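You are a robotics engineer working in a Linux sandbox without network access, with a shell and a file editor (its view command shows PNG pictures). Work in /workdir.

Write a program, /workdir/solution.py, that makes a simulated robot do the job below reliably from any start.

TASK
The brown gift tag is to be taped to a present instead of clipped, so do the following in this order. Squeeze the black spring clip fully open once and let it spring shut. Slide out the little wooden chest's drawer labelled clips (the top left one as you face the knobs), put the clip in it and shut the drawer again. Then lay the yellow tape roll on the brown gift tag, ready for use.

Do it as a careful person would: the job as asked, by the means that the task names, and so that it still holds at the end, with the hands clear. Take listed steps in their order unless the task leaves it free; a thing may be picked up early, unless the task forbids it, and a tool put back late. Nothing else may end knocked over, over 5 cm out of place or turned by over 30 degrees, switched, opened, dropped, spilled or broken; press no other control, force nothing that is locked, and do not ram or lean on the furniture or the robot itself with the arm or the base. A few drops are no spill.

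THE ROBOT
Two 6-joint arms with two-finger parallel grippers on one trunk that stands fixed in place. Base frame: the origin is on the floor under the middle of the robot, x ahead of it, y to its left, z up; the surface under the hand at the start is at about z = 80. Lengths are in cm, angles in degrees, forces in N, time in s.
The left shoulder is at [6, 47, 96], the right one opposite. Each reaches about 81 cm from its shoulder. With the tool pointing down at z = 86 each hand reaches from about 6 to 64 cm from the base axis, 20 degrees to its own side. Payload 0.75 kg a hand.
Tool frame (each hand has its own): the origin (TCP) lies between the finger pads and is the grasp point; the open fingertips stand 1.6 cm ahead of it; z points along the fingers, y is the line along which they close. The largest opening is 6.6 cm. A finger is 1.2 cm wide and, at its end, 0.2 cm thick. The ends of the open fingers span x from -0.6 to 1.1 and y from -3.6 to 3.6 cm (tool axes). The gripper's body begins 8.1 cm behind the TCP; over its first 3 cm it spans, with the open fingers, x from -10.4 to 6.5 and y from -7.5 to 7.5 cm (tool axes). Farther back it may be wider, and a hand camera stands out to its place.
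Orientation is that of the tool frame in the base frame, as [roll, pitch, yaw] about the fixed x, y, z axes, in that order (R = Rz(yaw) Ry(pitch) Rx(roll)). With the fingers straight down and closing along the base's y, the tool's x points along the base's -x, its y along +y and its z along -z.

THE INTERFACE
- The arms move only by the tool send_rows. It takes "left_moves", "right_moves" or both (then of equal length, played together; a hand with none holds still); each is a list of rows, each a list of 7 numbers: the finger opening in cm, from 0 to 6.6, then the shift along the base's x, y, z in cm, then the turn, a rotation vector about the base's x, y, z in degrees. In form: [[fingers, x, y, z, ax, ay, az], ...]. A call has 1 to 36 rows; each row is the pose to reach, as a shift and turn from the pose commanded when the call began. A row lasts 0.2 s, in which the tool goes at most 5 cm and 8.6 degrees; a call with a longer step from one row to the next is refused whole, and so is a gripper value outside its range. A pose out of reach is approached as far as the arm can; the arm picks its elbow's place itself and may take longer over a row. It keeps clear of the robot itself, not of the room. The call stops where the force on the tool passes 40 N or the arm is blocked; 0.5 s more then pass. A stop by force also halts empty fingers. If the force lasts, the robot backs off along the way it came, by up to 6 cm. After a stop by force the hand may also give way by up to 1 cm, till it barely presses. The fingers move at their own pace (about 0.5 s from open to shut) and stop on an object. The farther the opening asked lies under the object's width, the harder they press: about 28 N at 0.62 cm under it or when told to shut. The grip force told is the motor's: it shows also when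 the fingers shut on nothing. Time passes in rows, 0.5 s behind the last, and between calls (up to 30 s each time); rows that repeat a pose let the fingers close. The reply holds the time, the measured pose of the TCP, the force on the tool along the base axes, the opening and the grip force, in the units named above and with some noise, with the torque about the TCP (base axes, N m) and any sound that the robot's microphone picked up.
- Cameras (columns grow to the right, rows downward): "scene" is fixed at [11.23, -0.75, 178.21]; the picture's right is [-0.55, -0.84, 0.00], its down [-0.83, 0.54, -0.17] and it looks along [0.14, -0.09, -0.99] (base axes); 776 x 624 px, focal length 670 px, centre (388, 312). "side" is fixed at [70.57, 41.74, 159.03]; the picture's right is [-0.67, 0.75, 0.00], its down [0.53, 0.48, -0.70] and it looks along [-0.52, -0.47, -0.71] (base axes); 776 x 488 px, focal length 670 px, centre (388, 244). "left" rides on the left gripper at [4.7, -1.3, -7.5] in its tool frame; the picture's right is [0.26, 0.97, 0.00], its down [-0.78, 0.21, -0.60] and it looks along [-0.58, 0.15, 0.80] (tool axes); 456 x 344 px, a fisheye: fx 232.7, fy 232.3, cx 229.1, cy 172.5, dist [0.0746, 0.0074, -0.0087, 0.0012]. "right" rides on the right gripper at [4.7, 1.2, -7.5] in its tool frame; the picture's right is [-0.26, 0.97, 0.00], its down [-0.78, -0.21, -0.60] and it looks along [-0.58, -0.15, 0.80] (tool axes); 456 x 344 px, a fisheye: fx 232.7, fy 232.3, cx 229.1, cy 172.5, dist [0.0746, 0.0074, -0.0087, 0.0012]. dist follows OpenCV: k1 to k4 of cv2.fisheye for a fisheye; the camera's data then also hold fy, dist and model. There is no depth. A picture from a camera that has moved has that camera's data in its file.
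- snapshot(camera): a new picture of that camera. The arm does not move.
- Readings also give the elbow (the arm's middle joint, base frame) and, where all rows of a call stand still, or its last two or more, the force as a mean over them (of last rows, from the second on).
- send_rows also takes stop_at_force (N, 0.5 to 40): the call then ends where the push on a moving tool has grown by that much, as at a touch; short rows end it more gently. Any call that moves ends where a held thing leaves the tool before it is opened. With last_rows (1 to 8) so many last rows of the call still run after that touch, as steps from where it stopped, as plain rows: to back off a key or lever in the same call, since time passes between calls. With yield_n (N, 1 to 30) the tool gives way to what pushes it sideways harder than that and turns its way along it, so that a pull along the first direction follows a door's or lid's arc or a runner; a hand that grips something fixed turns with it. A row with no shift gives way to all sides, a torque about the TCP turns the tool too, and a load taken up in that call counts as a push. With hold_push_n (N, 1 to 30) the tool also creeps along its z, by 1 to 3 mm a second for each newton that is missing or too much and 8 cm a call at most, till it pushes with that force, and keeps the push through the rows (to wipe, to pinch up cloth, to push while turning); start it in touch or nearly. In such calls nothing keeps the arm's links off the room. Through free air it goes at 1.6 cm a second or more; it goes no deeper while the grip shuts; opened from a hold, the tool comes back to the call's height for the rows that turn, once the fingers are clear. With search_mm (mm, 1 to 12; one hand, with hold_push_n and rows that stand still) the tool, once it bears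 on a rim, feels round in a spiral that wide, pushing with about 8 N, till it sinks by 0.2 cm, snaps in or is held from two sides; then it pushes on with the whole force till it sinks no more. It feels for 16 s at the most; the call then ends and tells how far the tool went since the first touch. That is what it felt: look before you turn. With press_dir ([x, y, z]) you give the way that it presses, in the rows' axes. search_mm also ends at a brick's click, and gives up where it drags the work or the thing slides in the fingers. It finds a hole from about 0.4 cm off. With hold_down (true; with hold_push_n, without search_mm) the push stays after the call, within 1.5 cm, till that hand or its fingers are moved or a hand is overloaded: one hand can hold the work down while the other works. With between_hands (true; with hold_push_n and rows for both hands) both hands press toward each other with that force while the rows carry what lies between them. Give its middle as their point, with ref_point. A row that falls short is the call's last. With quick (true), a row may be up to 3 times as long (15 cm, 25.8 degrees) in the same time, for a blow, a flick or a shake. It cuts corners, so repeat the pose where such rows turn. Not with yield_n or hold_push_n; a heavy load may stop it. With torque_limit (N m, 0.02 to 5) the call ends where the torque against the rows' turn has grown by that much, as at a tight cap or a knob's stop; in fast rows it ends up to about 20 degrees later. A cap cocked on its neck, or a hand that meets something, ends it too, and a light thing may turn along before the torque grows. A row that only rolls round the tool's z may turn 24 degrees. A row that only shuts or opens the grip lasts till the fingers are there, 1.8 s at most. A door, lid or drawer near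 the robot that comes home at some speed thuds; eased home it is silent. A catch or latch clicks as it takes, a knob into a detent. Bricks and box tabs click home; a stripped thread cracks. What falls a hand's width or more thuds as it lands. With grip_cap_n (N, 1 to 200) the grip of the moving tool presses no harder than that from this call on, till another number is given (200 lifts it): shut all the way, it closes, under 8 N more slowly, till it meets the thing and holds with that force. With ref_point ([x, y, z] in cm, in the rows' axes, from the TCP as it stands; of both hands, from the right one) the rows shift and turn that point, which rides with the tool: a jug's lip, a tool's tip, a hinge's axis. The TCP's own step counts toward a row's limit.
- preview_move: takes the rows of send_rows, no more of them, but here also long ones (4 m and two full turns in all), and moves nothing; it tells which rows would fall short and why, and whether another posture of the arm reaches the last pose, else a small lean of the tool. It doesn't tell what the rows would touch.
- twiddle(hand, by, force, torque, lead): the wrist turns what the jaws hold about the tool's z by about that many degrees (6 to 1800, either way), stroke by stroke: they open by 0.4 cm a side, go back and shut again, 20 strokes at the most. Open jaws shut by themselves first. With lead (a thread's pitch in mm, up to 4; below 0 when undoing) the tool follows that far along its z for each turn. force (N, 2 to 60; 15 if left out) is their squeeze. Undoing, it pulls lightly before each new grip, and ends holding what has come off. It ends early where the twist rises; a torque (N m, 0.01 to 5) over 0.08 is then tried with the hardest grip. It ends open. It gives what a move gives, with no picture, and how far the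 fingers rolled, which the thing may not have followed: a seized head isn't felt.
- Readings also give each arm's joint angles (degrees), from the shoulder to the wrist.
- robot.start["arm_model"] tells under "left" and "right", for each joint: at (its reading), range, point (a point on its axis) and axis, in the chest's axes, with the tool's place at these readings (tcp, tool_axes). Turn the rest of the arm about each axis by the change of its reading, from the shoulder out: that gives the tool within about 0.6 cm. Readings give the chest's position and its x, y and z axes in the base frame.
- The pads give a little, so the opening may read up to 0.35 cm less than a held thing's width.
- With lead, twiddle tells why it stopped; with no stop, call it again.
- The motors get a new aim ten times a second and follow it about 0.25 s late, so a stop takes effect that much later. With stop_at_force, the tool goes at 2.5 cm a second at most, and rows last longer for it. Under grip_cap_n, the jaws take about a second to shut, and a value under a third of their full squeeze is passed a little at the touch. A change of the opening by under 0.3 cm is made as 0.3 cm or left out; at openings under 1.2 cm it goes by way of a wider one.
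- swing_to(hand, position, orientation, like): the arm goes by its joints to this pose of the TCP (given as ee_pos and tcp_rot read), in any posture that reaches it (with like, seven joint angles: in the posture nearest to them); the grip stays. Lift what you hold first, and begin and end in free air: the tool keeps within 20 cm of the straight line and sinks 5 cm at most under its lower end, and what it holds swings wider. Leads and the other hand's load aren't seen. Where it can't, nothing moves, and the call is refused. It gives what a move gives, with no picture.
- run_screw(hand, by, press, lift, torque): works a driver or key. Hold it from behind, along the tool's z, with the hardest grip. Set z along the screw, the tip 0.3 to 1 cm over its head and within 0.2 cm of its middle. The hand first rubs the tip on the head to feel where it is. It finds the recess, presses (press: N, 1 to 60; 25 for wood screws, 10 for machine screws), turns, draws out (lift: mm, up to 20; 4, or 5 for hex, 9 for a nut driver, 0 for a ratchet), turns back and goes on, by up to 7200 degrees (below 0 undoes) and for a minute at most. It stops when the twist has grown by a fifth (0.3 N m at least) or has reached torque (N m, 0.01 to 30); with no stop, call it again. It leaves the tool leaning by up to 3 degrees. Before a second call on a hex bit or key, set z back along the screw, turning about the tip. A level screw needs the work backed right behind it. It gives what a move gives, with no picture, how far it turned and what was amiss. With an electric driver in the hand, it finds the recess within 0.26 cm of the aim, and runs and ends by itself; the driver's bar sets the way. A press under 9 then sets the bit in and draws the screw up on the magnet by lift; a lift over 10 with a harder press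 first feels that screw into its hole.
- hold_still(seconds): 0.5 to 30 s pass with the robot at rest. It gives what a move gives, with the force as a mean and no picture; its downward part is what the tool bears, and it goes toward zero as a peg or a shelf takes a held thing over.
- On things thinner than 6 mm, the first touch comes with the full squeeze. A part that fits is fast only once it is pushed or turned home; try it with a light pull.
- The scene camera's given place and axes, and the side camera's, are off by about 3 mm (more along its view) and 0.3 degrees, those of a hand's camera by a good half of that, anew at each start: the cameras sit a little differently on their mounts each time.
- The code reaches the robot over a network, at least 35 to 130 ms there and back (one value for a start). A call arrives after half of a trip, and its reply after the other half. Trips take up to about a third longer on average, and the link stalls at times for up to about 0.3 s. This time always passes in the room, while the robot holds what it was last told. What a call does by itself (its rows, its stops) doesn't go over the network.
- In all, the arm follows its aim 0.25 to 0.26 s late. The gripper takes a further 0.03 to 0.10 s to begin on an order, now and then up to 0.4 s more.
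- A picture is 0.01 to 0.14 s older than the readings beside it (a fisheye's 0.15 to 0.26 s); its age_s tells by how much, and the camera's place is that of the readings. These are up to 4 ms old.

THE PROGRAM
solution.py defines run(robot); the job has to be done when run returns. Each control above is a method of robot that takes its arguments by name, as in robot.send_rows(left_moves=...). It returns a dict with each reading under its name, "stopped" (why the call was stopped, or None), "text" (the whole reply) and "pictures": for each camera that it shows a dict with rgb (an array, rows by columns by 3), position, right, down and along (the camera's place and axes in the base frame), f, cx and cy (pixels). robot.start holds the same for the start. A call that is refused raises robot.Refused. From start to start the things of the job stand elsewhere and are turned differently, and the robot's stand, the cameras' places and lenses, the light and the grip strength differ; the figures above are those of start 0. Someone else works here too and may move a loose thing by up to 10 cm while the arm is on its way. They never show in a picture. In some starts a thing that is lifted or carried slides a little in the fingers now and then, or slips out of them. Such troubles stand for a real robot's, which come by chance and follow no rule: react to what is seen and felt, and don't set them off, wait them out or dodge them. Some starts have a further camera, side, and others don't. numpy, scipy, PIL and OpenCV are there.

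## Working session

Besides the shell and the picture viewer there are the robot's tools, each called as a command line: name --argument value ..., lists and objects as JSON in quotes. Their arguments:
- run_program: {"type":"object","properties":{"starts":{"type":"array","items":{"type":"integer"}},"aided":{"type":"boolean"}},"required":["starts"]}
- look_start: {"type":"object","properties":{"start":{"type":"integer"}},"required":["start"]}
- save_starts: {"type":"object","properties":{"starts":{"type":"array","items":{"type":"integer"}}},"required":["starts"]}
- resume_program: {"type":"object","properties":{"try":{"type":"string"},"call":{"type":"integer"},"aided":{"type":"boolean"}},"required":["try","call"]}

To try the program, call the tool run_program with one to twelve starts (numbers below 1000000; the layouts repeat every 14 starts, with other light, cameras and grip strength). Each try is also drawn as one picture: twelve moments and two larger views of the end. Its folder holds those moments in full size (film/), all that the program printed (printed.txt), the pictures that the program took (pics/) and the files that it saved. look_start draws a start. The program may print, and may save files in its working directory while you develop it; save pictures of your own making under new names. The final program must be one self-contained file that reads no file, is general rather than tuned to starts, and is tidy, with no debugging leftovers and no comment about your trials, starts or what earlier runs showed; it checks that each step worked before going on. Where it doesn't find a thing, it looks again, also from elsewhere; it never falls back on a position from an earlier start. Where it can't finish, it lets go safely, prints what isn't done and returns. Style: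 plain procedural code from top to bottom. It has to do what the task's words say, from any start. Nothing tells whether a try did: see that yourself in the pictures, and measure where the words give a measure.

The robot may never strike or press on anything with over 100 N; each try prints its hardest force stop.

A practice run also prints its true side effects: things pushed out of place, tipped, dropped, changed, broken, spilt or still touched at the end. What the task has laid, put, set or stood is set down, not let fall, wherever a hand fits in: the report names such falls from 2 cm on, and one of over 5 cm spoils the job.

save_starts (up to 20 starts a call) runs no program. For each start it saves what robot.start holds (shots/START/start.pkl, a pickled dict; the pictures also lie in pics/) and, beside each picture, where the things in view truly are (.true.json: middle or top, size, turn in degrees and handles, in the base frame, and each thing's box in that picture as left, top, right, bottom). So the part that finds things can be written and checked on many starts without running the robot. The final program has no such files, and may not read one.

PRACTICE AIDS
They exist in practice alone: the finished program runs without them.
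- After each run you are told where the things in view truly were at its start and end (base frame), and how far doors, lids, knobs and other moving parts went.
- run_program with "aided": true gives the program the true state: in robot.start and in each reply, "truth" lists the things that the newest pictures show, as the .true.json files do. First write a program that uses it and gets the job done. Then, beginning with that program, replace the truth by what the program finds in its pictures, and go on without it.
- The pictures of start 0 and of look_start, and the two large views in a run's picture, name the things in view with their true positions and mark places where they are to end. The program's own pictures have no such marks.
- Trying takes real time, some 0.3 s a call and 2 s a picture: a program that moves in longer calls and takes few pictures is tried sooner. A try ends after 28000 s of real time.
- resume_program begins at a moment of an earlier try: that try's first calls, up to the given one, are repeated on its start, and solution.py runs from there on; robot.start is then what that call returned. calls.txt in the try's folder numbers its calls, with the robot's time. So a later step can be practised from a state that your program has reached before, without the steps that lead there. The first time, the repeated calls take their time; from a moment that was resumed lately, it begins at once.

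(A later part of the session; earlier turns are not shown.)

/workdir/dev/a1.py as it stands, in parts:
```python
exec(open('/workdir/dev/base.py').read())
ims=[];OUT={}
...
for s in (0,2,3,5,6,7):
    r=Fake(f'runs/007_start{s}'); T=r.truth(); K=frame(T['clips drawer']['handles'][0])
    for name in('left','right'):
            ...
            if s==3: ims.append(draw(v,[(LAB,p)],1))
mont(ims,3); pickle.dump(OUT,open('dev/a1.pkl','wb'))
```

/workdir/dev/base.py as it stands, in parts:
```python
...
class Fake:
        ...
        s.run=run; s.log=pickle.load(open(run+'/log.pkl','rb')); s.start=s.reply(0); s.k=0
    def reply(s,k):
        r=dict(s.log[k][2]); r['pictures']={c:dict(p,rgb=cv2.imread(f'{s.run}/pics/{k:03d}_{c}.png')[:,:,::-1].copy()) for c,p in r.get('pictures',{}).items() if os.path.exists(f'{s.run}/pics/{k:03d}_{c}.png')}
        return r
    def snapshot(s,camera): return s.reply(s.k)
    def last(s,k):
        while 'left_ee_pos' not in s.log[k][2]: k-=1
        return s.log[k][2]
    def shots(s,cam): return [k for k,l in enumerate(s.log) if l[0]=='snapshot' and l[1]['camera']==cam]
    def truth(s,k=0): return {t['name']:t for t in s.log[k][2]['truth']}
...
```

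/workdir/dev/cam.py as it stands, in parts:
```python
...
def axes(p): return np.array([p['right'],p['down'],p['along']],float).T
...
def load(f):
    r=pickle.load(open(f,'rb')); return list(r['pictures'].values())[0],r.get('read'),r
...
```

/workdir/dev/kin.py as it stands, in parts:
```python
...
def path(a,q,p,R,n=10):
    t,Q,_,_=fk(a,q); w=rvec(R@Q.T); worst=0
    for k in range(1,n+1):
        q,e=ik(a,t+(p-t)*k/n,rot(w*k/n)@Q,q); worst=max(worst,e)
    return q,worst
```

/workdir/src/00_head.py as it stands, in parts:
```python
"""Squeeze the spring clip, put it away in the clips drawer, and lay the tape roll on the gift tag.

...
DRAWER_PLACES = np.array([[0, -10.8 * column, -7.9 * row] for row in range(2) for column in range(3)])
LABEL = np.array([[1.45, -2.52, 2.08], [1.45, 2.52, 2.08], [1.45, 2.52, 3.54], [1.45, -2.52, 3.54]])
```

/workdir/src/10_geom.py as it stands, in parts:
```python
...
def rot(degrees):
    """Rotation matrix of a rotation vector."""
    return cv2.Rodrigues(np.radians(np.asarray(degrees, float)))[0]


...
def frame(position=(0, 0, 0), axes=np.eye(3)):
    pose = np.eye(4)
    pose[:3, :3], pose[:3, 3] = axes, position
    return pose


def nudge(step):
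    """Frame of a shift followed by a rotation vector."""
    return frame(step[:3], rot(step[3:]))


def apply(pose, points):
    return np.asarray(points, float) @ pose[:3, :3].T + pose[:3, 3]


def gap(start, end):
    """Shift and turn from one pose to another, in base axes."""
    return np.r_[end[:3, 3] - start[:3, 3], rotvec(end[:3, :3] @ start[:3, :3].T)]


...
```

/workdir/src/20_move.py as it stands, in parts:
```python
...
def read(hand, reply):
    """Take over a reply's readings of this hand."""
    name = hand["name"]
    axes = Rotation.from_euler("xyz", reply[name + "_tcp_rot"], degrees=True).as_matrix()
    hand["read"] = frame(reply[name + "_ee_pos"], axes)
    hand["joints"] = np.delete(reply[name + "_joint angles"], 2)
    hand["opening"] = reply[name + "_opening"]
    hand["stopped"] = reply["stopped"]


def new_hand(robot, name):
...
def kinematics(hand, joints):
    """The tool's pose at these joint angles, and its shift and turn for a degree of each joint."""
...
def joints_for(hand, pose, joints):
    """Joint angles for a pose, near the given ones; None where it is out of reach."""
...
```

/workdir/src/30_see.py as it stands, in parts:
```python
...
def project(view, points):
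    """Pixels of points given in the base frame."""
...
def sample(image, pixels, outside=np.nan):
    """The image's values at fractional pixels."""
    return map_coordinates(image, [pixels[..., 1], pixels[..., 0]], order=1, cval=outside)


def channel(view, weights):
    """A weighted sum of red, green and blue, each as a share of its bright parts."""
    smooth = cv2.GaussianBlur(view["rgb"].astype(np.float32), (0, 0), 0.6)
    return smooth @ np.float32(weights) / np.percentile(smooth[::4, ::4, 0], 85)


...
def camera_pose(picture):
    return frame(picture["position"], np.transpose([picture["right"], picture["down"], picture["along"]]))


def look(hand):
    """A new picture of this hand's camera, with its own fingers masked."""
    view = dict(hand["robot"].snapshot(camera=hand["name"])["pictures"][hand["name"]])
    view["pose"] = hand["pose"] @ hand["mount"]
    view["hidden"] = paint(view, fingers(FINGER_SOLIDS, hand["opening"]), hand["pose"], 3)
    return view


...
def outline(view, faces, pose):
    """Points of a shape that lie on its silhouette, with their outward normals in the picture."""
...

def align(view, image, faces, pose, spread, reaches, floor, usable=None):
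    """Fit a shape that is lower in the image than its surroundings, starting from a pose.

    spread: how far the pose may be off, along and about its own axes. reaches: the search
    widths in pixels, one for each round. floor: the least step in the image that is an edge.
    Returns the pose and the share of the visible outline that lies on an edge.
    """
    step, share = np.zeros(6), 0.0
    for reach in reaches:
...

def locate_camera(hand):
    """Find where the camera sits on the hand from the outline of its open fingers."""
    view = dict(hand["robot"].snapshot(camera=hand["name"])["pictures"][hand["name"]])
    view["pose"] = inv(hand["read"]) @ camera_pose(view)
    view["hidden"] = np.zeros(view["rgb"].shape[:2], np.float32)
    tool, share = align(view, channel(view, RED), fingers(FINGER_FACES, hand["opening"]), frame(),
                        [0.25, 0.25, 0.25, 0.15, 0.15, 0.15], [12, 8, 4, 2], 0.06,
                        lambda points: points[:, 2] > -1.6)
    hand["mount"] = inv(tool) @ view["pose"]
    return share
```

```bash
cd /workdir; python - <<'E'
s=open('/workdir/dev/base.py').read()
a=s.index('    def reply'); b=s.index('    def snapshot')
s=s[:a]+'''    def file(s,k,c):
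        if k==0: return f'{s.run}/pics/000_{c}.png'
        fs=[f for f in sorted(glob.glob(f'{s.run}/pics/*_{c}.png'),key=lambda f:int(os.path.basename(f).split('_')[0])) if '/000_' not in f]
        ks=s.shots(c); return fs[len(fs)-len(ks)+ks.index(k)]
    def reply(s,k):
        r=dict(s.log[k][2]); r['pictures']={c:dict(p,rgb=cv2.imread(s.file(k,c))[:,:,::-1].copy()) for c,p in r.get('pictures',{}).items() if os.path.exists(s.file(k,c))}
        return r
'''+s[b:]
open('/workdir/dev/base.py','w').write(s)
E
time python dev/a1.py
```

```text
0 left share [0.79 0.74 0.75 0.79 0.78 0.82 0.82 0.79] [ 4.74 -1.23 -7.59] [0.01 0.02 0.01]
   5 1.00 dp [0.61 0.79 0.21] dr(tool) [-1.47  0.21 -3.44] dq [-1.07 -0.38 -0.14  0.55  0.98  2.08] q [ 72.  -7. 117. -54.  49.  82.] 0.04
   8 1.00 dp [0.4  0.34 0.27] dr(tool) [-1.3  -0.6  -2.87] dq [-0.21  0.35 -0.87 -0.59  1.43  2.65] q [ 66.  35.  71. -47.  63.  85.] 0.16
   11 1.00 dp [0.38 0.36 0.23] dr(tool) [-1.33 -0.32 -2.99] dq [-0.23  0.42 -1.07 -0.3   1.55  2.57] q [ 61.  40.  66. -46.  59.  81.] 0.03
   14 1.00 dp [ 0.34  0.42 -0.27] dr(tool) [-1.29  1.18 -2.81] dq [-0.29  0.75 -1.04 -0.59  1.86  2.86] q [ 55.  24.  77. -11.  53.  25.] 0.07
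   17 1.00 dp [0.42 0.43 0.19] dr(tool) [-1.34  0.53 -2.8 ] dq [-0.31  0.23 -0.92 -0.61  1.83  2.75] q [ 60.  30.  80. -17.  50.  39.] 0.1
0 right share [0.82 0.76 0.79 0.8  0.77] [ 4.82  1.34 -7.64] [0.01 0.01 0.01]
   30 0.49 dp [-1.13 -1.96  0.35] dr(tool) [-2.79 -0.95 -2.5 ] dq [ 0.2  -6.    5.6  -0.57 -2.49 -2.28] q [ 72. -10. 120. -54.  53.  84.] 0.12
   33 0.52 dp [-1.   -1.24  0.23] dr(tool) [-2.67 -1.15 -2.95] dq [ 0.05 -4.13  6.51 -3.16 -4.03  0.58] q [ 61.  19.  97. -52.  52.  90.] 0.1
   35 0.97 dp [-0.38  1.04  0.42] dr(tool) [-1.24 -2.43 -3.26] dq [ 2.08 -0.16  0.03 -2.35 -1.76  0.37] q [ 67. -20. 139. -21.  41.  47.] 0.11
   38 1.00 dp [-0.82  0.93  0.33] dr(tool) [-1.72 -1.84 -3.41] dq [ 2.09 -0.64  0.56 -1.9  -1.73  0.16] q [ 63.  -6. 140. -26.  27.  49.] 0.13
2 left share [0.81 0.79 0.68 0.7  0.8  0.8  0.8  0.8 ] [ 4.87 -1.13 -7.58] [0.01 0.01 0.02]
   5 1.00 dp [-0.86  0.63 -0.12] dr(tool) [1.1  0.76 0.85] dq [ 0.52 -1.98  1.95  1.16 -0.55 -1.29] q [ 72.  -7. 117. -54.  50.  82.] 0.11
   8 1.00 dp [-0.57 -0.38 -0.1 ] dr(tool) [ 1.75 -0.41  1.94] dq [ 0.52 -0.89  1.92 -0.8  -2.12 -0.48] q [ 58.  30.  79. -48.  55.  81.] 0.08
   11 1.00 dp [-0.48 -0.22  0.13] dr(tool) [ 1.4  -0.14  1.62] dq [ 0.27 -1.12  1.81 -0.19 -1.68 -0.92] q [ 54.  37.  71. -46.  52.  76.] 0.06
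   14 1.00 dp [-0.16 -0.4  -0.24] dr(tool) [ 0.58 -1.41  1.47] dq [ 0.35 -0.36  1.48 -0.04 -2.57 -1.03] q [46. 23. 79. -6. 51. 14.] 0.06
   17 1.00 dp [-0.13 -0.17  0.78] dr(tool) [ 0.76 -2.09  1.72] dq [ 0.24 -1.51  1.58 -0.61 -2.21 -1.07] q [ 52.  27.  84. -13.  46.  29.] 0.08
2 right share [0.82 0.75 0.78 0.82 0.82] [ 4.78  1.33 -7.45] [0.   0.01 0.01]
   30 0.44 dp [ 2.31 -1.   -1.72] dr(tool) [-3.85 -4.7   0.39] dq [ -5.17  -0.94   7.24 -11.15 -11.32   8.87] q [ 72. -10. 119. -54.  52.  84.] 0.08
   33 0.41 dp [-1.04 -0.4   0.36] dr(tool) [-2.76 -2.02  0.99] dq [ 0.73 -3.55  6.41 -3.87 -4.3   5.55] q [ 59.  31.  77. -47.  55.  81.] 0.07
   35 1.00 dp [0.09 1.51 0.67] dr(tool) [-0.19 -3.66 -0.49] dq [ 2.37  0.53 -0.78 -4.87 -1.91  5.41] q [ 62. -10. 131. -18.  39.  39.] 0.15
   38 1.00 dp [-0.73  1.42  0.63] dr(tool) [-1.27 -2.86 -1.04] dq [ 2.58 -0.46  0.1  -4.03 -1.79  4.81] q [ 59.   1. 130. -23.  27.  43.] 0.17
3 left share [0.81 0.73 0.73 0.8  0.77 0.79 0.79 0.79] [ 4.72 -1.02 -7.43] [0.02 0.01 0.01]
   5 1.00 dp [-0.36  0.8  -0.25] dr(tool) [-0.19  1.36  3.33] dq [-0.19 -1.21  1.07  1.84  0.4  -4.74] q [ 72.  -7. 116. -53.  49.  81.] 0.13
   8 1.00 dp [-0.22  0.28 -0.26] dr(tool) [0.01 0.77 3.94] dq [-0.11 -0.43  0.86  0.69 -0.34 -4.11] q [ 64.  26.  86. -50.  56.  88.] 0.17
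   11 1.00 dp [-0.14  0.36 -0.19] dr(tool) [0.1  0.99 3.8 ] dq [-0.35 -0.53  0.81  1.13 -0.39 -4.57] q [ 58.  31.  81. -49.  52.  84.] 0.18
   14 1.00 dp [-0.02  0.14 -0.04] dr(tool) [ 0.45 -0.15  3.58] dq [-0.26 -0.35  0.65  0.58 -0.63 -4.16] q [ 52.  17.  89. -10.  48.  21.] 0.06
   17 1.00 dp [0.01 0.25 0.2 ] dr(tool) [ 0.53 -0.24  3.7 ] dq [-0.36 -0.73  0.84  0.57 -0.69 -4.42] q [ 57.  22.  93. -16.  44.  36.] 0.12
3 right share [0.82 0.81 0.8  0.77 0.79] [ 4.73  1.39 -7.67] [0.02 0.02 0.03]
   30 1.00 dp [ 0.3  -0.61 -0.03] dr(tool) [0.94 0.42 3.77] dq [-0.74 -0.35  0.18  0.6   0.51  2.81] q [ 72. -11. 120. -54.  53.  85.] 0.08
   33 1.00 dp [ 0.23 -0.35 -0.07] dr(tool) [ 0.99 -0.37  3.69] dq [-0.16  0.21 -0.02 -0.56  0.73  3.99] q [ 64.  27.  84. -49.  57.  88.] 0.13
   35 1.00 dp [ 0.23 -0.26 -0.08] dr(tool) [0.15 0.81 3.62] dq [-0.56  0.4  -0.6   0.4   0.98  2.78] q [ 41.   3. 116.  -4.  37.  10.] 0.1
   38 1.00 dp [ 0.18 -0.35 -0.08] dr(tool) [0.09 0.94 3.7 ] dq [-0.6   0.25 -0.53  0.73  1.17  2.49] q [ 41.  13. 113.  -5.  29.  10.] 0.09
5 left share [0.79 0.81 0.62 0.77 0.81 0.8  0.8  0.8 ] [ 4.66 -1.22 -7.37] [0.01 0.01 0.04]
   5 1.00 dp [-0.23 -0.    0.48] dr(tool) [ 0.18 -1.37  2.46] dq [ 0.81 -0.62  0.44 -1.74  0.35 -0.93] q [ 73.  -7. 117. -54.  49.  82.] 0.11
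   8 1.00 dp [-0.29 -0.71  0.44] dr(tool) [ 0.29 -2.5   3.06] dq [ 1.26  0.21  0.02 -3.26  0.1  -0.15] q [ 58.  30.  79. -48.  54.  82.] 0.23
   11 1.00 dp [-0.14 -0.6   0.49] dr(tool) [ 0.14 -1.98  2.85] dq [ 0.91  0.15 -0.25 -2.5   0.1  -0.75] q [ 54.  37.  71. -46.  52.  76.] 0.09
   14 1.00 dp [-0.05 -0.27 -0.33] dr(tool) [-1.84 -0.16  3.18] dq [ 1.05  0.63 -0.29 -3.    0.09 -0.32] q [46. 23. 78. -6. 51. 14.] 0.18
   17 1.00 dp [-0.   -0.29  0.39] dr(tool) [-1.35 -1.16  3.44] dq [ 0.91 -0.04 -0.34 -2.79  0.21 -0.76] q [ 52.  27.  84. -13.  46.  29.] 0.1
5 right share [0.8  0.61 0.79 0.79 0.79] [ 4.76  1.32 -7.42] [0.01 0.02 0.05]
   30 1.00 dp [-0.27 -1.09 -0.32] dr(tool) [0.44 1.61 1.01] dq [-0.59 -1.56  1.35  2.11  0.26 -0.75] q [ 73. -10. 120. -54.  54.  85.] 0.13
   33 1.00 dp [-0.06 -0.18 -0.18] dr(tool) [-0.1   0.58  0.22] dq [-0.2  -0.25  0.5   0.61 -0.32 -0.11] q [ 59.  32.  76. -47.  56.  81.] 0.09
   35 1.00 dp [ 0.42  0.13 -0.05] dr(tool) [ 0.55 -0.69  1.37] dq [-0.04  0.48 -0.33 -1.28 -0.44  2.32] q [ 58.   6. 112. -14.  41.  33.] 0.07
   38 1.00 dp [ 0.  -0.3  0.2] dr(tool) [-0.55  0.    0.68] dq [-0.51 -0.7   0.63  1.22 -0.37 -0.83] q [ 56.  16. 109. -17.  32.  34.] 0.19
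6 left share [0.75 0.73 0.71 0.75 0.76 0.8  0.79 0.8 ] [ 4.74 -1.26 -7.58] [0.01 0.01 0.01]
   5 1.00 dp [ 0.03  1.2  -0.14] dr(tool) [-0.84  1.3  -0.35] dq [-0.88 -1.45  1.14  1.85  0.58 -1.6 ] q [ 72.  -7. 116. -53.  49.  81.] 0.12
   8 1.00 dp [ 0.08  0.55 -0.19] dr(tool) [-0.43  0.8   0.59] dq [-0.47 -0.51  0.9   0.71  0.   -1.02] q [ 61.  39.  63. -45.  61.  78.] 0.06
   11 1.00 dp [ 0.16  0.6  -0.17] dr(tool) [-0.47  1.1   0.5 ] dq [-0.62 -0.39  0.54  1.13  0.26 -1.43] q [ 57.  46.  53. -43.  60.  72.] 0.04
   14 1.00 dp [ 0.12  0.4  -0.25] dr(tool) [0.57 0.84 0.51] dq [-0.69 -0.05  0.32  1.3   0.25 -1.8 ] q [50. 31. 66. -8. 56. 18.] 0.12
   17 1.00 dp [0.19 0.48 0.16] dr(tool) [0.35 0.5  0.24] dq [-0.68 -0.54  0.5   1.02  0.14 -1.49] q [ 55.  35.  71. -14.  52.  32.] 0.06
6 right share [0.8  0.8  0.77 0.79 0.77] [ 4.79  0.97 -7.46] [0.02 0.02 0.01]
   30 1.00 dp [-0.36 -0.19  0.42] dr(tool) [-1.1  -0.03  1.89] dq [ 0.16 -1.42  0.6   0.57 -0.49  1.12] q [ 72. -10. 120. -54.  53.  85.] 0.09
   33 1.00 dp [-0.38  0.58  0.23] dr(tool) [-0.85 -0.95  1.01] dq [ 0.84 -0.2   0.31 -1.24 -0.45  2.46] q [ 56.  24.  90. -49.  50.  83.] 0.11
   35 1.00 dp [0.16 0.42 0.18] dr(tool) [ 0.13 -1.25  0.99] dq [ 0.53  0.27 -0.3  -1.79 -0.5   2.81] q [ 68.  -5. 126. -22.  41.  49.] 0.06
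   38 1.00 dp [-0.25  0.27  0.3 ] dr(tool) [-0.47 -0.92  0.38] dq [ 0.61 -0.53  0.29 -0.91 -0.55  1.67] q [ 65.   5. 126. -24.  30.  49.] 0.1
7 left share [0.81 0.72 0.72 0.78 0.78 0.82 0.82 0.82] [ 4.62 -1.1  -7.49] [0.01 0.   0.01]
   5 1.00 dp [ 0.07  0.68 -0.3 ] dr(tool) [-1.01  0.85 -0.54] dq [-0.38 -0.38  0.55  0.83  0.74 -0.13] q [ 73.  -7. 116. -54.  50.  81.] 0.13
   8 1.00 dp [ 0.11  0.53 -0.22] dr(tool) [-0.87  0.34 -0.54] dq [-0.38 -0.06  0.38  0.24  0.4   0.32] q [ 60.  18.  99. -52.  51.  91.] 0.05
   11 1.00 dp [ 0.13  0.56 -0.17] dr(tool) [-0.89  0.47 -0.67] dq [-0.45 -0.06  0.22  0.49  0.5   0.1 ] q [ 55.  24.  93. -52.  47.  87.] 0.13
   14 1.00 dp [ 0.05  0.33 -0.44] dr(tool) [-0.18  0.96 -0.86] dq [-0.38  0.34  0.1   0.32  0.5   0.32] q [47. 10. 99. -7. 44. 16.] 0.04
   17 1.00 dp [ 0.17  0.46 -0.03] dr(tool) [-0.51  0.29 -0.79] dq [-0.41 -0.2   0.28 -0.21  0.35  0.58] q [ 53.  16. 103. -15.  40.  33.] 0.11
7 right share [0.81 0.7  0.79 0.73 0.79] [ 4.45  1.16 -7.22] [0.02 0.01 0.01]
   30 0.56 dp [0.95 1.44 0.23] dr(tool) [ 2.94 -0.99 -2.54] dq [ 0.47  4.46 -4.63 -1.47  3.29 -1.51] q [ 72. -10. 119. -55.  53.  85.] 0.06
   33 0.61 dp [0.69 0.64 0.29] dr(tool) [ 2.13 -1.36 -2.68] dq [ 0.24  3.18 -5.54 -1.04  3.71 -3.63] q [ 66.  36.  69. -46.  63.  84.] 0.12
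   35 1.00 dp [ 0.53 -0.68 -0.37] dr(tool) [ 2.53  2.26 -3.31] dq [-0.3   1.38 -2.01 -1.44  3.69 -2.72] q [ 56.  22.  91. -12.  46.  28.] 0.15
   38 1.00 dp [ 0.41 -0.6  -0.4 ] dr(tool) [ 2.12  2.63 -3.5 ] dq [-0.25  1.41 -2.38 -0.95  4.16 -3.16] q [ 53.  29.  87. -12.  40.  25.] 0.1
real	0m17.706s
user	0m17.548s
sys	0m0.185s
```

```bash
cd /workdir; python - <<'E'
s=open('/workdir/src/30_see.py').read()
a=s.index('def align'); b=s.index('def locate_camera')
s=s[:a]+'''def find_edges(view, image, faces, pose, reach, floor, usable=None):
    """Seek, across a shape's outline, where the image rises outward by floor or more.

    Returns the visible points of the outline, their normals, the pixels found, the trust in
    each (0 to 1) and the share of the outline that is visible.
    """
    points, normals = outline(view, faces, pose)
    if usable is not None:
        points, normals = points[usable(points)], normals[usable(points)]
    pixels = project(view, apply(pose, points))
    seen = sample(view["hidden"], pixels, 1) < 0.5
    points, normals, pixels = points[seen], normals[seen], pixels[seen]
    offsets = np.arange(-reach - 1, reach + 1.01, 0.25)
    profile = sample(image, pixels[:, None] + offsets[:, None] * normals[:, None])
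    rise = np.nan_to_num(profile[:, 8:] - profile[:, :-8])
    offsets = offsets[4:-4]
    best = np.argmax(rise * (1 - 0.5 * (offsets / reach) ** 2), 1)
    height = rise[np.arange(len(best)), best]
    near = np.maximum(rise - 0.6 * height[:, None], 0) * (abs(offsets - offsets[best, None]) <= 2)
    edges = pixels + ((near @ offsets) / (near.sum(1) + 1e-9))[:, None] * normals
    return points, normals, edges, np.clip(height / floor - 0.5, 0, 1), seen.sum() / max(1, len(seen))


def align(view, image, faces, pose, spread, reaches, floor, usable=None):
    """Fit a shape that is lower in the image than its surroundings, starting from a pose.

    spread: how far the pose may be off, along and about its own axes. reaches: the search
    widths in pixels, one for each round. Returns the pose and the share of the outline that
    lies on an edge.
    """
    step, prior = np.zeros(6), 1 / np.square(spread)
    for reach in reaches:
        points, normals, edges, trust, visible = find_edges(view, image, faces, pose @ nudge(step),
                                                            reach, floor, usable)
        if len(points) < 12:
            return pose, 0.0

        def misses(trial):
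            return ((project(view, apply(pose @ nudge(trial), points)) - edges) * normals).sum(1)

        for _ in range(4):
            miss = misses(step)
            slope = np.array([misses(step + 0.01 * unit) - miss for unit in np.eye(6)]).T * 100
            weight = trust * min(1.0, 60 / len(points)) / (max(0.5, reach / 3) ** 2 + miss ** 2)
            step = step - np.linalg.solve((slope.T * weight) @ slope + np.diag(prior),
                                          (slope.T * weight) @ miss + prior * step)
    return pose @ nudge(step), np.mean((abs(misses(step)) < 1) & (trust > 0.5)) * min(1.0, visible / 0.5)


'''+s[b:]
open('/workdir/src/30_see.py','w').write(s)
E
cat > dev/a2.py <<'E'
exec(open('/workdir/dev/base.py').read())
OUT=pickle.load(open('dev/a1.pkl','rb')); LAB=[LABEL+p for p in DRAWER_PLACES]
W=eval(sys.argv[1])
D=[];H={}
for s in (0,2,3,5,6,7):
    r=Fake(f'runs/007_start{s}'); T=r.truth(); K=frame(T['clips drawer']['handles'][0])
    for name in('left','right'):
        h=new_hand(r,name); H[s,name]=h
        ks=[k for (a,b,k) in OUT if (a,b)==(s,name)]
        good=[k for k in ks if OUT[s,name,k][0]>.9]; k=good[-1]; read(h,r.last(k)); h['mount']=OUT[s,name,k][2]
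        dq=joints_for(h,OUT[s,name,k][1],h['joints'])-h['joints']
        for k in ks:
            r.k=k; read(h,r.last(k)); h['pose']=kinematics(h,h['joints']+dq)[0]; v=look(h); im=channel(v,W)
            p,sh=align(v,im,LAB,K,[1,1,1,2,2,2],[8,6,3,2,2],0.03)
            if sh<.85: print('bad',s,name,k,sh); continue
            P,N,E,t,_=find_edges(v,im,LAB,p,2,0.03)
            j=np.argmin(norm(P[:,None]-(DRAWER_PLACES+LABEL.mean(0)),axis=2),1)
            q=joints_for(h,h['read'],h['joints'])
            prev=r.last(k-1); kk=k-1
            while abs(np.array(r.last(kk)[name+'_joint angles'])-r.last(k)[name+'_joint angles']).max()<3: kk-=1
            dirn=np.sign(h['joints']-np.delete(r.last(kk)[name+'_joint angles'],2))
            v.pop('rgb'); v.pop('hidden')
            D.append(dict(key=(s,name),k=k,v=v,P=P[::3],N=N[::3],E=E[::3],t=t[::3],j=j[::3],q=q,K=K,dirn=dirn))
keys=list(H)
def pts(d,g):
    c=DRAWER_PLACES[d['j']]; l=d['P']-c-LABEL.mean(0)
    return c*[1,1+g[0],1+g[1]]+l*[1,1+g[2],1+g[3]]+LABEL.mean(0)+g[4:7]
def torque(h,q):
    # lever of a unit weight near the wrist about each joint
    pose,J=kinematics(h,q); c=-10*pose[:3,2]
    return -(J[:3]+np.radians(np.cross(J[3:].T,c)).T)[2]*57.3/30
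def res(z,split=False):
    g=z[:7]; sag=z[7:13]; bl=z[13:19]; X=z[19:].reshape(-1,9); R=[]
    for d in D:
        x=X[keys.index(d['key'])]; h=H[d['key']]
        if 'tq' not in d: d['tq']=torque(h,d['q'])
        d['v']['pose']=kinematics(h,d['q']+x[:6]+sag*d['tq']+bl*d['dirn'])[0]@frame([0,0,0],rot(x[6:]))@h['mount']
        R.append(((project(d['v'],apply(d['K'],pts(d,g)))-d['E'])*d['N']).sum(1)*d['t'])
    if split: return R
    return np.concatenate([r*np.sqrt(20/len(r))/.3 for r in R]+[(X/[1,1,1.5,2,2,3,.2,.2,.2]).ravel(),sag/float(sys.argv[2]),bl/float(sys.argv[3])])
o=least_squares(res,np.zeros(19+9*len(keys)),max_nfev=8); z=o.x
print('geom',z[:7].round(4).tolist(),'sag',z[7:13],'backlash',z[13:19],'cost',o.cost)
R=res(z,True)
for k,x in zip(keys,z[19:].reshape(-1,9)): print(k,x,np.array([r.std() for r,d in zip(R,D) if d['key']==k]))
print(z[19:].reshape(-1,9).mean(0),z[19:].reshape(-1,9).std(0))
E
python dev/a2.py "(0.5,0,-1)" 0.001 0.001 & python dev/a2.py "(0.5,0,-1)" 2 1 > /tmp/o2; wait; cat /tmp/o2
```

```text
bad 2 left 5 0.625
bad 2 left 14 0.33203125
geom [0.0055, 0.0038, 0.0084, -0.0036, -0.1832, 0.4305, 1.4322] sag [0. 0. 0. 0. 0. 0.] backlash [-0.01 -0.01 -0.    0.   -0.01  0.  ] cost 6640.685241397513
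(0, 'left') [ 0.26 -2.24  1.63 -1.45  1.07  3.55 -1.01 -0.73 -0.02] [0.69 0.86 0.58 0.92 1.15]
(0, 'right') [ 1.85 -2.    0.78 -1.12 -2.41 -1.84  1.95 -0.22 -0.01] [0.89 0.57 1.5  1.14]
(2, 'left') [-0.39 -4.01  4.18  1.25 -3.88 -3.23 -1.61 -1.14  0.02] [1.05 1.22 0.96]
(2, 'right') [ 2.62 -1.54  0.05 -3.91 -2.2   3.93  1.52  0.03  0.02] [0.59 0.64 1.1  0.92]
(3, 'left') [-0.3  -3.18  2.86  1.05 -1.19 -5.03 -1.32 -0.86  0.02] [0.81 0.81 0.58 0.68 0.79]
(3, 'right') [-0.11 -1.36  0.01 -0.12  0.49  2.74  0.6   0.15  0.01] [0.62 0.67 0.57 0.67]
(5, 'left') [ 1.25 -2.85  2.7  -3.28 -0.61 -0.29 -0.82 -0.7  -0.  ] [0.66 1.18 1.29 1.92 2.18]
(5, 'right') [ 0.03 -1.77  0.63  0.85 -1.25 -0.26  2.81  0.78 -0.  ] [1.27 0.97 1.26 1.34]
(6, 'left') [-0.32 -2.9   2.89  0.84  0.11 -1.29 -0.72 -1.78  0.01] [0.66 1.09 0.77 1.18 1.47]
(6, 'right') [ 1.26 -1.81  0.59 -1.31 -1.18  2.18  2.09  0.33  0.01] [0.72 0.25 0.63 0.55]
(7, 'left') [-0.39 -3.    2.42 -0.09 -0.1  -0.22 -0.45 -0.12 -0.  ] [0.62 0.46 0.87 1.3  1.59]
(7, 'right') [ 0.34 -0.38 -1.27 -2.73  3.04 -2.22  0.55  1.39 -0.01] [1.31 1.15 0.52 0.69]
[ 0.51 -2.26  1.46 -0.84 -0.68 -0.17  0.3  -0.24  0.  ] [0.96 0.94 1.51 1.69 1.72 2.68 1.43 0.83 0.01]
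bad 2 left 5 0.625
bad 2 left 14 0.33203125
geom [-0.0028, -0.0038, -0.0004, -0.0119, -0.1293, 0.416, 0.8743] sag [-0.   -0.48  0.33  4.8  -0.08  0.02] backlash [-0.15 -0.18 -0.17 -0.26 -0.17 -0.08] cost 4057.0231192841243
(0, 'left') [-0.06 -0.37  0.37 -1.62  1.51  3.09 -0.24 -0.91 -0.02] [0.52 0.59 0.92 1.18 1.4 ]
(0, 'right') [ 1.54  0.11 -0.55 -1.51 -1.92 -1.82  0.9  -0.59 -0.01] [0.78 0.61 1.69 1.27]
(2, 'left') [-0.47 -1.68  2.09  1.14 -2.44 -3.43 -0.95 -1.17  0.02] [0.6  0.78 0.76]
(2, 'right') [ 2.21  0.26 -1.11 -3.67 -1.71  3.15  0.48 -0.81  0.01] [0.67 0.83 0.72 0.52]
(3, 'left') [-0.6  -0.98  1.16  0.83 -0.47 -5.3  -0.58 -0.77  0.02] [0.71 0.4  0.5  0.71 0.56]
(3, 'right') [-0.4   0.56 -1.45 -0.04  1.16  2.1  -0.19 -0.2   0.01] [0.52 0.38 0.61 0.51]
(5, 'left') [ 0.92 -0.51  0.72 -3.38  0.26 -0.86  0.02 -0.61  0.  ] [0.49 0.51 0.93 1.22 1.25]
(5, 'right') [-0.32 -0.03 -0.09  0.42 -1.33 -0.48  2.24  0.04 -0.  ] [0.95 0.67 1.14 1.04]
(6, 'left') [-0.68 -0.58  0.92  0.51  0.89 -1.68  0.16 -1.41  0.01] [0.6  0.43 0.36 0.52 0.76]
(6, 'right') [ 1.03  0.16 -0.4  -2.1  -1.01  2.53  1.26  0.1   0.01] [0.63 0.38 0.69 0.62]
(7, 'left') [-0.69 -0.74  0.67 -0.21  0.72 -0.52  0.29 -0.08 -0.  ] [0.72 0.57 0.57 0.77 0.61]
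(7, 'right') [ 0.08  1.45 -2.32 -3.04  3.28 -2.59 -0.07  0.81 -0.01] [1.1  0.89 0.81 1.21]
[ 0.21 -0.19  0.   -1.06 -0.09 -0.49  0.28 -0.47  0.  ] [0.93 0.77 1.18 1.65 1.62 2.6  0.83 0.6  0.01]
```

```bash
cd /workdir; cat > dev/a3.py <<'E'
exec(open('/workdir/dev/base.py').read())
for s in (0,5):
    r=Fake(f'runs/007_start{s}')
    for name in('left','right'):
        h=new_hand(r,name); M0=inv(h['read'])@camera_pose(r.start['pictures'][name])
        for k in r.shots(name):
            read(h,r.last(k)); p=r.log[k][2]['pictures'][name]
            q=joints_for(h,camera_pose(p)@inv(M0),h['joints']); q0=joints_for(h,h['read'],h['joints'])
            print(s,name,k,gap(h['read'],camera_pose(p)@inv(M0)),q-q0,q0-h['joints'],p['age_s'])
print(r.log[5][2].keys(), r.log[5][2]['taken'])
E
python dev/a3.py
```

```text
0 left 5 [-0.05 -0.1  -0.03  0.09 -0.26 -0.27] [ 0.17  0.1   0.07 -0.41 -0.09  0.18] [-0.    0.02 -0.04  0.04 -0.02 -0.01] 0.208
0 left 8 [-0.09 -0.04 -0.07 -0.17  0.03  0.13] [ 0.1   0.02  0.09 -0.01 -0.03  0.36] [-0.04 -0.02  0.07  0.01 -0.16 -0.08] 0.217
0 left 11 [-0.06 -0.03 -0.03 -0.05 -0.05 -0.09] [ 0.07 -0.06  0.19 -0.1  -0.15  0.16] [ 0.01  0.01  0.03  0.03 -0.03 -0.01] 0.195
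0 left 14 [-0.04  0.05 -0.02  0.01  0.05 -0.07] [-0.02 -0.1   0.19  0.08 -0.07 -0.1 ] [ 0.    0.07  0.04  0.02 -0.02  0.03] 0.209
0 left 17 [-0.02 -0.01 -0.04 -0.06  0.05 -0.09] [-0.02 -0.01  0.1   0.1  -0.15 -0.1 ] [-0.    0.02 -0.03 -0.04 -0.01  0.1 ] 0.221
0 left 20 [-0.01  0.03 -0.03 -0.05 -0.02 -0.  ] [-0.02 -0.06  0.14 -0.01 -0.14  0.01] [-0.02  0.04 -0.03 -0.02 -0.07  0.02] 0.223
0 left 23 [-0.01  0.01 -0.07 -0.01  0.05  0.03] [-0.01  0.07  0.05  0.04 -0.1   0.  ] [ 0.03  0.05 -0.03 -0.   -0.02 -0.03] 0.21
0 left 27 [-0.04  0.06 -0.12 -0.06  0.19 -0.13] [-0.13  0.13  0.13  0.36  0.23 -0.48] [-0.01 -0.01 -0.05 -0.17 -0.    0.14] 0.198
0 right 30 [ 0.05  0.11  0.05 -0.16 -0.18  0.13] [ 0.03  0.21 -0.24 -0.15  0.06 -0.15] [-0.07 -0.06  0.05 -0.12 -0.04  0.11] 0.222
0 right 33 [-0.01 -0.01  0.01 -0.01  0.09 -0.01] [-0.01 -0.02 -0.04  0.15  0.05 -0.14] [-0.06 -0.06  0.08 -0.09  0.02  0.1 ] 0.231
0 right 35 [-0.09 -0.07  0.02 -0.    0.12  0.04] [ 0.06 -0.21  0.1   0.21  0.13 -0.13] [-0.06 -0.02 -0.01  0.11 -0.03 -0.06] 0.222
0 right 38 [ 0.02 -0.01 -0.02 -0.1   0.01  0.1 ] [-0.05  0.04 -0.03  0.08  0.03 -0.23] [ 0.02  0.02 -0.03 -0.1  -0.04  0.13] 0.242
0 right 42 [ 0.04  0.03 -0.01  0.18  0.07 -0.06] [-0.05  0.07 -0.01  0.43 -0.01 -0.34] [-0.06  0.    0.06 -0.   -0.02 -0.03] 0.235
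5 left 5 [-0.1  -0.01 -0.02  0.09 -0.14 -0.01] [ 0.24  0.    0.1  -0.24  0.18  0.26] [ 0.06 -0.11  0.11  0.01  0.02  0.  ] 0.177
5 left 8 [-0.1  -0.03 -0.01  0.08 -0.01  0.1 ] [ 0.15  0.02 -0.02 -0.05  0.23  0.15] [ 0.   -0.15  0.23  0.04 -0.16 -0.05] 0.189
5 left 11 [-0.11 -0.    0.01  0.08 -0.   -0.04] [ 0.1  -0.11  0.18 -0.07  0.05  0.07] [-0.01  0.03  0.   -0.02 -0.    0.09] 0.192
5 left 14 [-0.04  0.04  0.05  0.05  0.    0.08] [ 0.03 -0.11  0.08 -0.09  0.08  0.13] [-0.02  0.    0.18  0.05 -0.12 -0.09] 0.204
5 left 17 [-0.04  0.01 -0.02  0.04  0.07 -0.03] [ 0.01 -0.01  0.04  0.06  0.03 -0.06] [ 0.06  0.02  0.08 -0.1  -0.04  0.09] 0.183
5 left 20 [ 0.01  0.01  0.04  0.05 -0.02 -0.02] [ 0.   -0.04 -0.03 -0.04  0.09 -0.02] [ 0.05 -0.04  0.05  0.02 -0.03  0.07] 0.195
5 left 23 [ 0.01 -0.06 -0.01  0.06 -0.01  0.03] [ 0.08  0.11 -0.14 -0.07  0.08  0.14] [-0.06 -0.05  0.1   0.02 -0.01 -0.13] 0.197
5 left 27 [-0.    0.14 -0.1   0.03 -0.02  0.03] [-0.14 -0.04  0.29  0.28 -0.03 -0.46] [-0.02  0.02  0.04 -0.    0.    0.01] 0.178
5 right 30 [ 0.05  0.05 -0.02  0.06 -0.1   0.1 ] [-0.06  0.06  0.04 -0.19 -0.21  0.11] [ 0.13 -0.02 -0.   -0.11  0.02  0.07] 0.204
5 right 33 [ 0.01 -0.03 -0.02  0.08 -0.01 -0.03] [-0.03 -0.04  0.12 -0.03 -0.11  0.12] [ 0.03  0.06 -0.06  0.01 -0.    0.09] 0.193
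5 right 35 [-0.06 -0.04 -0.01  0.1   0.02  0.01] [ 0.01 -0.14  0.23  0.05 -0.16  0.01] [ 0.05  0.07  0.03  0.07  0.05 -0.06] 0.212
5 right 38 [ 0.01  0.01 -0.05  0.06  0.02  0.02] [-0.04  0.07  0.03  0.06 -0.15 -0.06] [ 0.06  0.06 -0.03 -0.13  0.07  0.19] 0.201
5 right 42 [-0.03  0.03 -0.04  0.07  0.1  -0.09] [ 0.03  0.05  0.04  0.27 -0.07 -0.12] [ 0.03  0.05 -0.04 -0.04  0.01  0.04] 0.205
dict_keys(['stopped', 'taken', 'truth', 'pictures', 'where']) 
```

```bash
cd /workdir; cat > dev/a2.py <<'E'
exec(open('/workdir/dev/base.py').read())
OUT=pickle.load(open('dev/a1.pkl','rb')); LAB=[LABEL+p for p in DRAWER_PLACES]
W=eval(sys.argv[1])
D=[];H={}
for s in (0,2,3,5,6,7):
    r=Fake(f'runs/007_start{s}'); T=r.truth(); K=frame(T['clips drawer']['handles'][0])
    for name in('left','right'):
        h=new_hand(r,name); H[s,name]=h; M0=inv(h['read'])@camera_pose(r.start['pictures'][name])
        ks=[k for (a,b,k) in OUT if (a,b)==(s,name)]
        good=[k for k in ks if OUT[s,name,k][0]>.9]; k=good[-1]; read(h,r.last(k)); h['mount']=OUT[s,name,k][2]; h['mount'][:3,:3]=M0[:3,:3]
        dq=joints_for(h,OUT[s,name,k][1],h['joints'])-h['joints']
        for k in ks:
            r.k=k; read(h,r.last(k)); h['pose']=kinematics(h,h['joints']+dq)[0] if k not in good else OUT[s,name,k][1]; v=look(h); im=channel(v,W)
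            p,sh=align(v,im,LAB,K,[1,1,1,2,2,2],[8,6,3,2],0.03)
            p,sh=align(v,im,LAB,p,[3,3,3,10,10,10],[2,2],0.03)
            if sh<.85: print('bad',s,name,k,sh); continue
            P,N,E,t,_=find_edges(v,im,LAB,p,2,0.03)
            m=((project(v,apply(p,P))-E)*N).sum(1)
            j=np.argmin(norm(P[:,None]-(DRAWER_PLACES+LABEL.mean(0)),axis=2),1)
            q=joints_for(h,h['read'],h['joints']); q2=joints_for(h,camera_pose(v)@inv(M0),h['joints'])
            kk=k-1
            while abs(np.array(r.last(kk)[name+'_joint angles'])-r.last(k)[name+'_joint angles']).max()<3: kk-=1
            dirn=np.sign(h['joints']-np.delete(r.last(kk)[name+'_joint angles'],2))
            v.pop('rgb'); v.pop('hidden')
            D.append(dict(key=(s,name),k=k,v=v,P=P[::3],N=N[::3],E=E[::3],t=t[::3],j=j[::3],q=q,q2=q2,K=K,dirn=dirn,p=p,m=m))
    for h in H.values(): h['robot']=None
print(np.array([d['m'].std() for d in D]))
def pts(d,g):
    c=DRAWER_PLACES[d['j']]; l=d['P']-c-LABEL.mean(0)
    return c*[1,1,1+g[0]]+l*[1,1+g[1],1+g[2]]+LABEL.mean(0)+np.outer(d['j']>2,[g[3],0,0])
def res(z):
    return np.concatenate([(((project(d['v'],apply(d['p']@nudge(x),pts(d,z[:5])))-d['E'])*d['N']).sum(1)+z[4])*d['t'] for d,x in zip(D,z[5:].reshape(-1,6))])
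o=least_squares(res,np.zeros(5+6*len(D)),max_nfev=5); print(o.x[:5].round(4).tolist(),o.fun.std())
for d,x in zip(D,o.x[5:].reshape(-1,6)): d['p']=d['p']@nudge(x)
pickle.dump((D,H),open('dev/a2.pkl','wb'))
E
python dev/a2.py "(0,0,-1)"; python dev/a2.py "(1,0,-1)";  python dev/a2.py "(0.5,0,-1)"
```

```text
[0.27 0.17 0.14 0.18 0.15 0.26 0.17 0.33 0.25 0.25 0.16 0.15 0.2  0.18 0.27 0.17 0.27 0.23 0.28 0.18 0.19 0.23 0.2  0.32 0.2  0.23 0.19 0.29 0.16 0.16 0.2  0.18 0.32
 0.17 0.24 0.19 0.27 0.16 0.19 0.21 0.17 0.29 0.16 0.26 0.22 0.25 0.15 0.15 0.22 0.16 0.22 0.16 0.19 0.2 ]
[0.0028, -0.019, -0.0616, -0.0456, 0.4259] 0.2212824723418191
[0.17 0.15 0.17 0.16 0.16 0.11 0.17 0.15 0.13 0.15 0.13 0.16 0.16 0.15 0.14 0.16 0.14 0.12 0.2  0.15 0.22 0.2  0.18 0.23 0.15 0.15 0.15 0.14 0.13 0.17 0.16 0.14 0.13
 0.15 0.12 0.11 0.2  0.17 0.21 0.16 0.16 0.13 0.15 0.11 0.1  0.14 0.13 0.18 0.18 0.16 0.14 0.17 0.18 0.19]
[0.0029, -0.0056, -0.0326, -0.1513, 0.1659] 0.14194929836821552
[0.24 0.16 0.15 0.17 0.15 0.22 0.16 0.28 0.22 0.22 0.15 0.15 0.19 0.17 0.24 0.16 0.23 0.2  0.24 0.16 0.19 0.21 0.18 0.28 0.18 0.2  0.16 0.24 0.14 0.15 0.19 0.17 0.27
 0.16 0.21 0.16 0.24 0.16 0.19 0.19 0.16 0.25 0.15 0.22 0.2  0.21 0.14 0.15 0.2  0.15 0.2  0.15 0.18 0.19]
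[0.0029, -0.0162, -0.055, -0.0649, 0.3701] 0.19427173627725092
```

```bash
cd /workdir; python dev/a2.py "(1,0,-1)" >/dev/null; cat > dev/a4.py <<'E'
exec(open('/workdir/dev/base.py').read())
D,H=pickle.load(open('dev/a2.pkl','rb')); keys=list(H)
def torque(h,q):
    pose,J=kinematics(h,q); c=-10*pose[:3,2]
    return -(J[:3]+np.radians(np.cross(J[3:].T,c)).T)[2]*57.3/30
def pts(d,g):
    c=DRAWER_PLACES[d['j']]; l=d['P']-c-LABEL.mean(0)
    return c*[1,1+g[0],1+g[1]]+l*[1,1+g[2],1+g[3]]+LABEL.mean(0)+g[4:7]
def fit(ss,sb,st,sf):
  def res(z,split=False):
    g=z[:7]; sag=z[7:13]; bl=z[13:19]; X=z[19:].reshape(-1,15); R=[]
    for d in D:
        x=X[keys.index(d['key'])]; h=H[d['key']]; q=(d['q']+d['q2'])/2
        if 'tq' not in d: d['tq']=torque(h,q); d['T'],d['J']=kinematics(h,q); d['f']=d['v']['f'],d['v']['fy']
        w=d['J']@(x[:6]+sag*d['tq']+bl*d['dirn'])
        d['v']['pose']=frame(d['T'][:3,3]+w[:3],rot(w[3:])@d['T'][:3,:3])@frame(x[9:12],rot(x[6:9]))@h['mount']
        d['v']['f'],d['v']['fy']=np.array(d['f'])*(1+x[12])
        R.append(((project(d['v'],apply(d['K'],pts(d,g)))-d['E'])*d['N']).sum(1)*d['t'])
    if split: return R
    return np.concatenate([r*np.sqrt(20/len(r))/.3 for r in R]+[(X/[1,1,1.5,2,2,3,.2,.2,.2,st,st,st,sf,1,1]).ravel(),sag/ss,bl/sb])
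  o=least_squares(res,np.zeros(19+15*len(keys)),max_nfev=5); z=o.x
  print('geom',z[:7].round(3).tolist(),'sag',z[7:13],'backlash',z[13:19],'cost',o.cost)
  R=res(z,True)
  for k,x in list(zip(keys,z[19:].reshape(-1,15)))[:int(sys.argv[5])]: print(k,x[:13],np.array([r.std() for r,d in zip(R,D) if d['key']==k]))
  print(z[19:].reshape(-1,15).mean(0),z[19:].reshape(-1,15).std(0))
fit(*map(float,sys.argv[1:5]))
E
export OMP_NUM_THREADS=1; python dev/a4.py .001 .001 .001 .0001 4 & python dev/a4.py 2 1 .001 .0001 12 > /tmp/o2; wait; cat /tmp/o2
```

```text
geom [0.013, 0.02, 0.016, 0.001, 0.086, 0.168, 0.45] sag [-0. -0.  0.  0.  0.  0.] backlash [-0.02 -0.02 -0.    0.   -0.01  0.  ] cost 12514.460286505562
(0, 'left') [ 0.1  -0.83  0.42 -0.99  1.23  1.93 -0.69 -0.15 -1.39  0.   -0.   -0.   -0.  ] [1.12 0.91 0.78 1.01 1.12]
(0, 'right') [ 1.5  -0.83  0.03  0.03 -1.75 -1.32  1.44 -0.6  -0.93  0.   -0.   -0.   -0.  ] [1.21 0.55 1.82 1.51]
(2, 'left') [ 0.43 -2.77  3.26  0.97 -2.18 -0.89 -1.16 -1.4   0.66  0.   -0.   -0.   -0.  ] [0.85 1.9  1.59 3.37 3.96]
(2, 'right') [ 1.95 -0.44 -1.18 -1.96 -1.16  1.54  0.42 -0.06  1.1   0.   -0.   -0.   -0.  ] [0.76 0.59 1.71 1.76]
[ 0.33 -1.1   0.69 -0.19 -0.28 -0.12  0.13 -0.23  0.25  0.   -0.   -0.   -0.    0.    0.  ] [0.79 0.68 1.12 1.43 1.25 1.32 1.06 0.54 0.92 0.   0.   0.   0.   0.   0.  ]
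geom [-0.003, -0.001, 0.0, -0.019, -0.123, 0.346, 0.768] sag [ 0.   -0.43  0.41  2.65 -0.35  0.  ] backlash [-0.21 -0.28 -0.27 -0.42 -0.17 -0.17] cost 6194.45822457279
(0, 'left') [-0.13 -0.42  0.29 -1.02  1.15  2.   -0.53 -0.86 -0.89  0.   -0.    0.   -0.  ] [0.58 0.87 1.13 1.34 1.81]
(0, 'right') [ 1.38  0.19 -0.91 -0.61 -1.9  -1.68  1.05 -0.53 -0.6   0.   -0.   -0.   -0.  ] [0.79 0.74 2.06 1.54]
(2, 'left') [ 0.12 -1.78  2.34  0.66 -1.76 -1.27 -0.61 -1.49  0.74  0.   -0.   -0.   -0.  ] [0.53 1.16 1.23 1.98 2.46]
(2, 'right') [ 2.02  0.38 -1.77 -2.15 -1.33  1.53  0.37 -0.86  0.72  0.   -0.   -0.   -0.  ] [0.8  0.86 0.82 0.7 ]
(3, 'left') [-0.66 -0.81  0.71  1.17 -0.55 -3.54 -0.65 -0.32  1.64 -0.    0.   -0.   -0.  ] [0.75 0.78 0.66 0.96 0.95]
(3, 'right') [-0.46  0.39 -1.29  0.4   0.84  1.46  0.11 -0.17  0.7  -0.    0.   -0.   -0.  ] [0.49 0.44 0.71 0.53]
(5, 'left') [ 0.82 -0.19  0.09 -2.86  0.31 -0.66 -0.13 -0.07  0.35  0.   -0.    0.   -0.  ] [0.43 0.39 0.85 0.83 1.03]
(5, 'right') [-0.4  -0.17  0.03  1.05 -1.56 -0.4   2.35 -0.09 -0.15 -0.    0.   -0.   -0.  ] [0.93 0.67 1.03 0.84]
(6, 'left') [-0.71 -0.4   0.51  0.91  0.68 -1.18 -0.09 -0.92  0.56  0.    0.   -0.   -0.  ] [0.62 0.34 0.32 0.56 0.71]
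(6, 'right') [ 0.79  0.26 -0.89 -0.93 -0.97  1.07  1.25 -0.02  0.61  0.   -0.   -0.   -0.  ] [0.69 0.53 1.1  0.97]
(7, 'left') [-0.8  -0.47  0.06  0.25  0.88 -0.42  0.3   0.58  0.23 -0.   -0.    0.    0.  ] [0.81 0.75 0.59 0.67 0.53]
(7, 'right') [-0.03  1.09 -1.72 -2.65  2.49 -1.57  0.55  0.57 -0.82 -0.    0.    0.    0.  ] [1.12 0.82 0.92 1.35]
[ 0.16 -0.16 -0.21 -0.48 -0.14 -0.39  0.33 -0.35  0.26  0.   -0.   -0.   -0.   -0.   -0.  ] [0.86 0.69 1.12 1.39 1.34 1.57 0.84 0.59 0.72 0.   0.   0.   0.   0.   0.  ]
```

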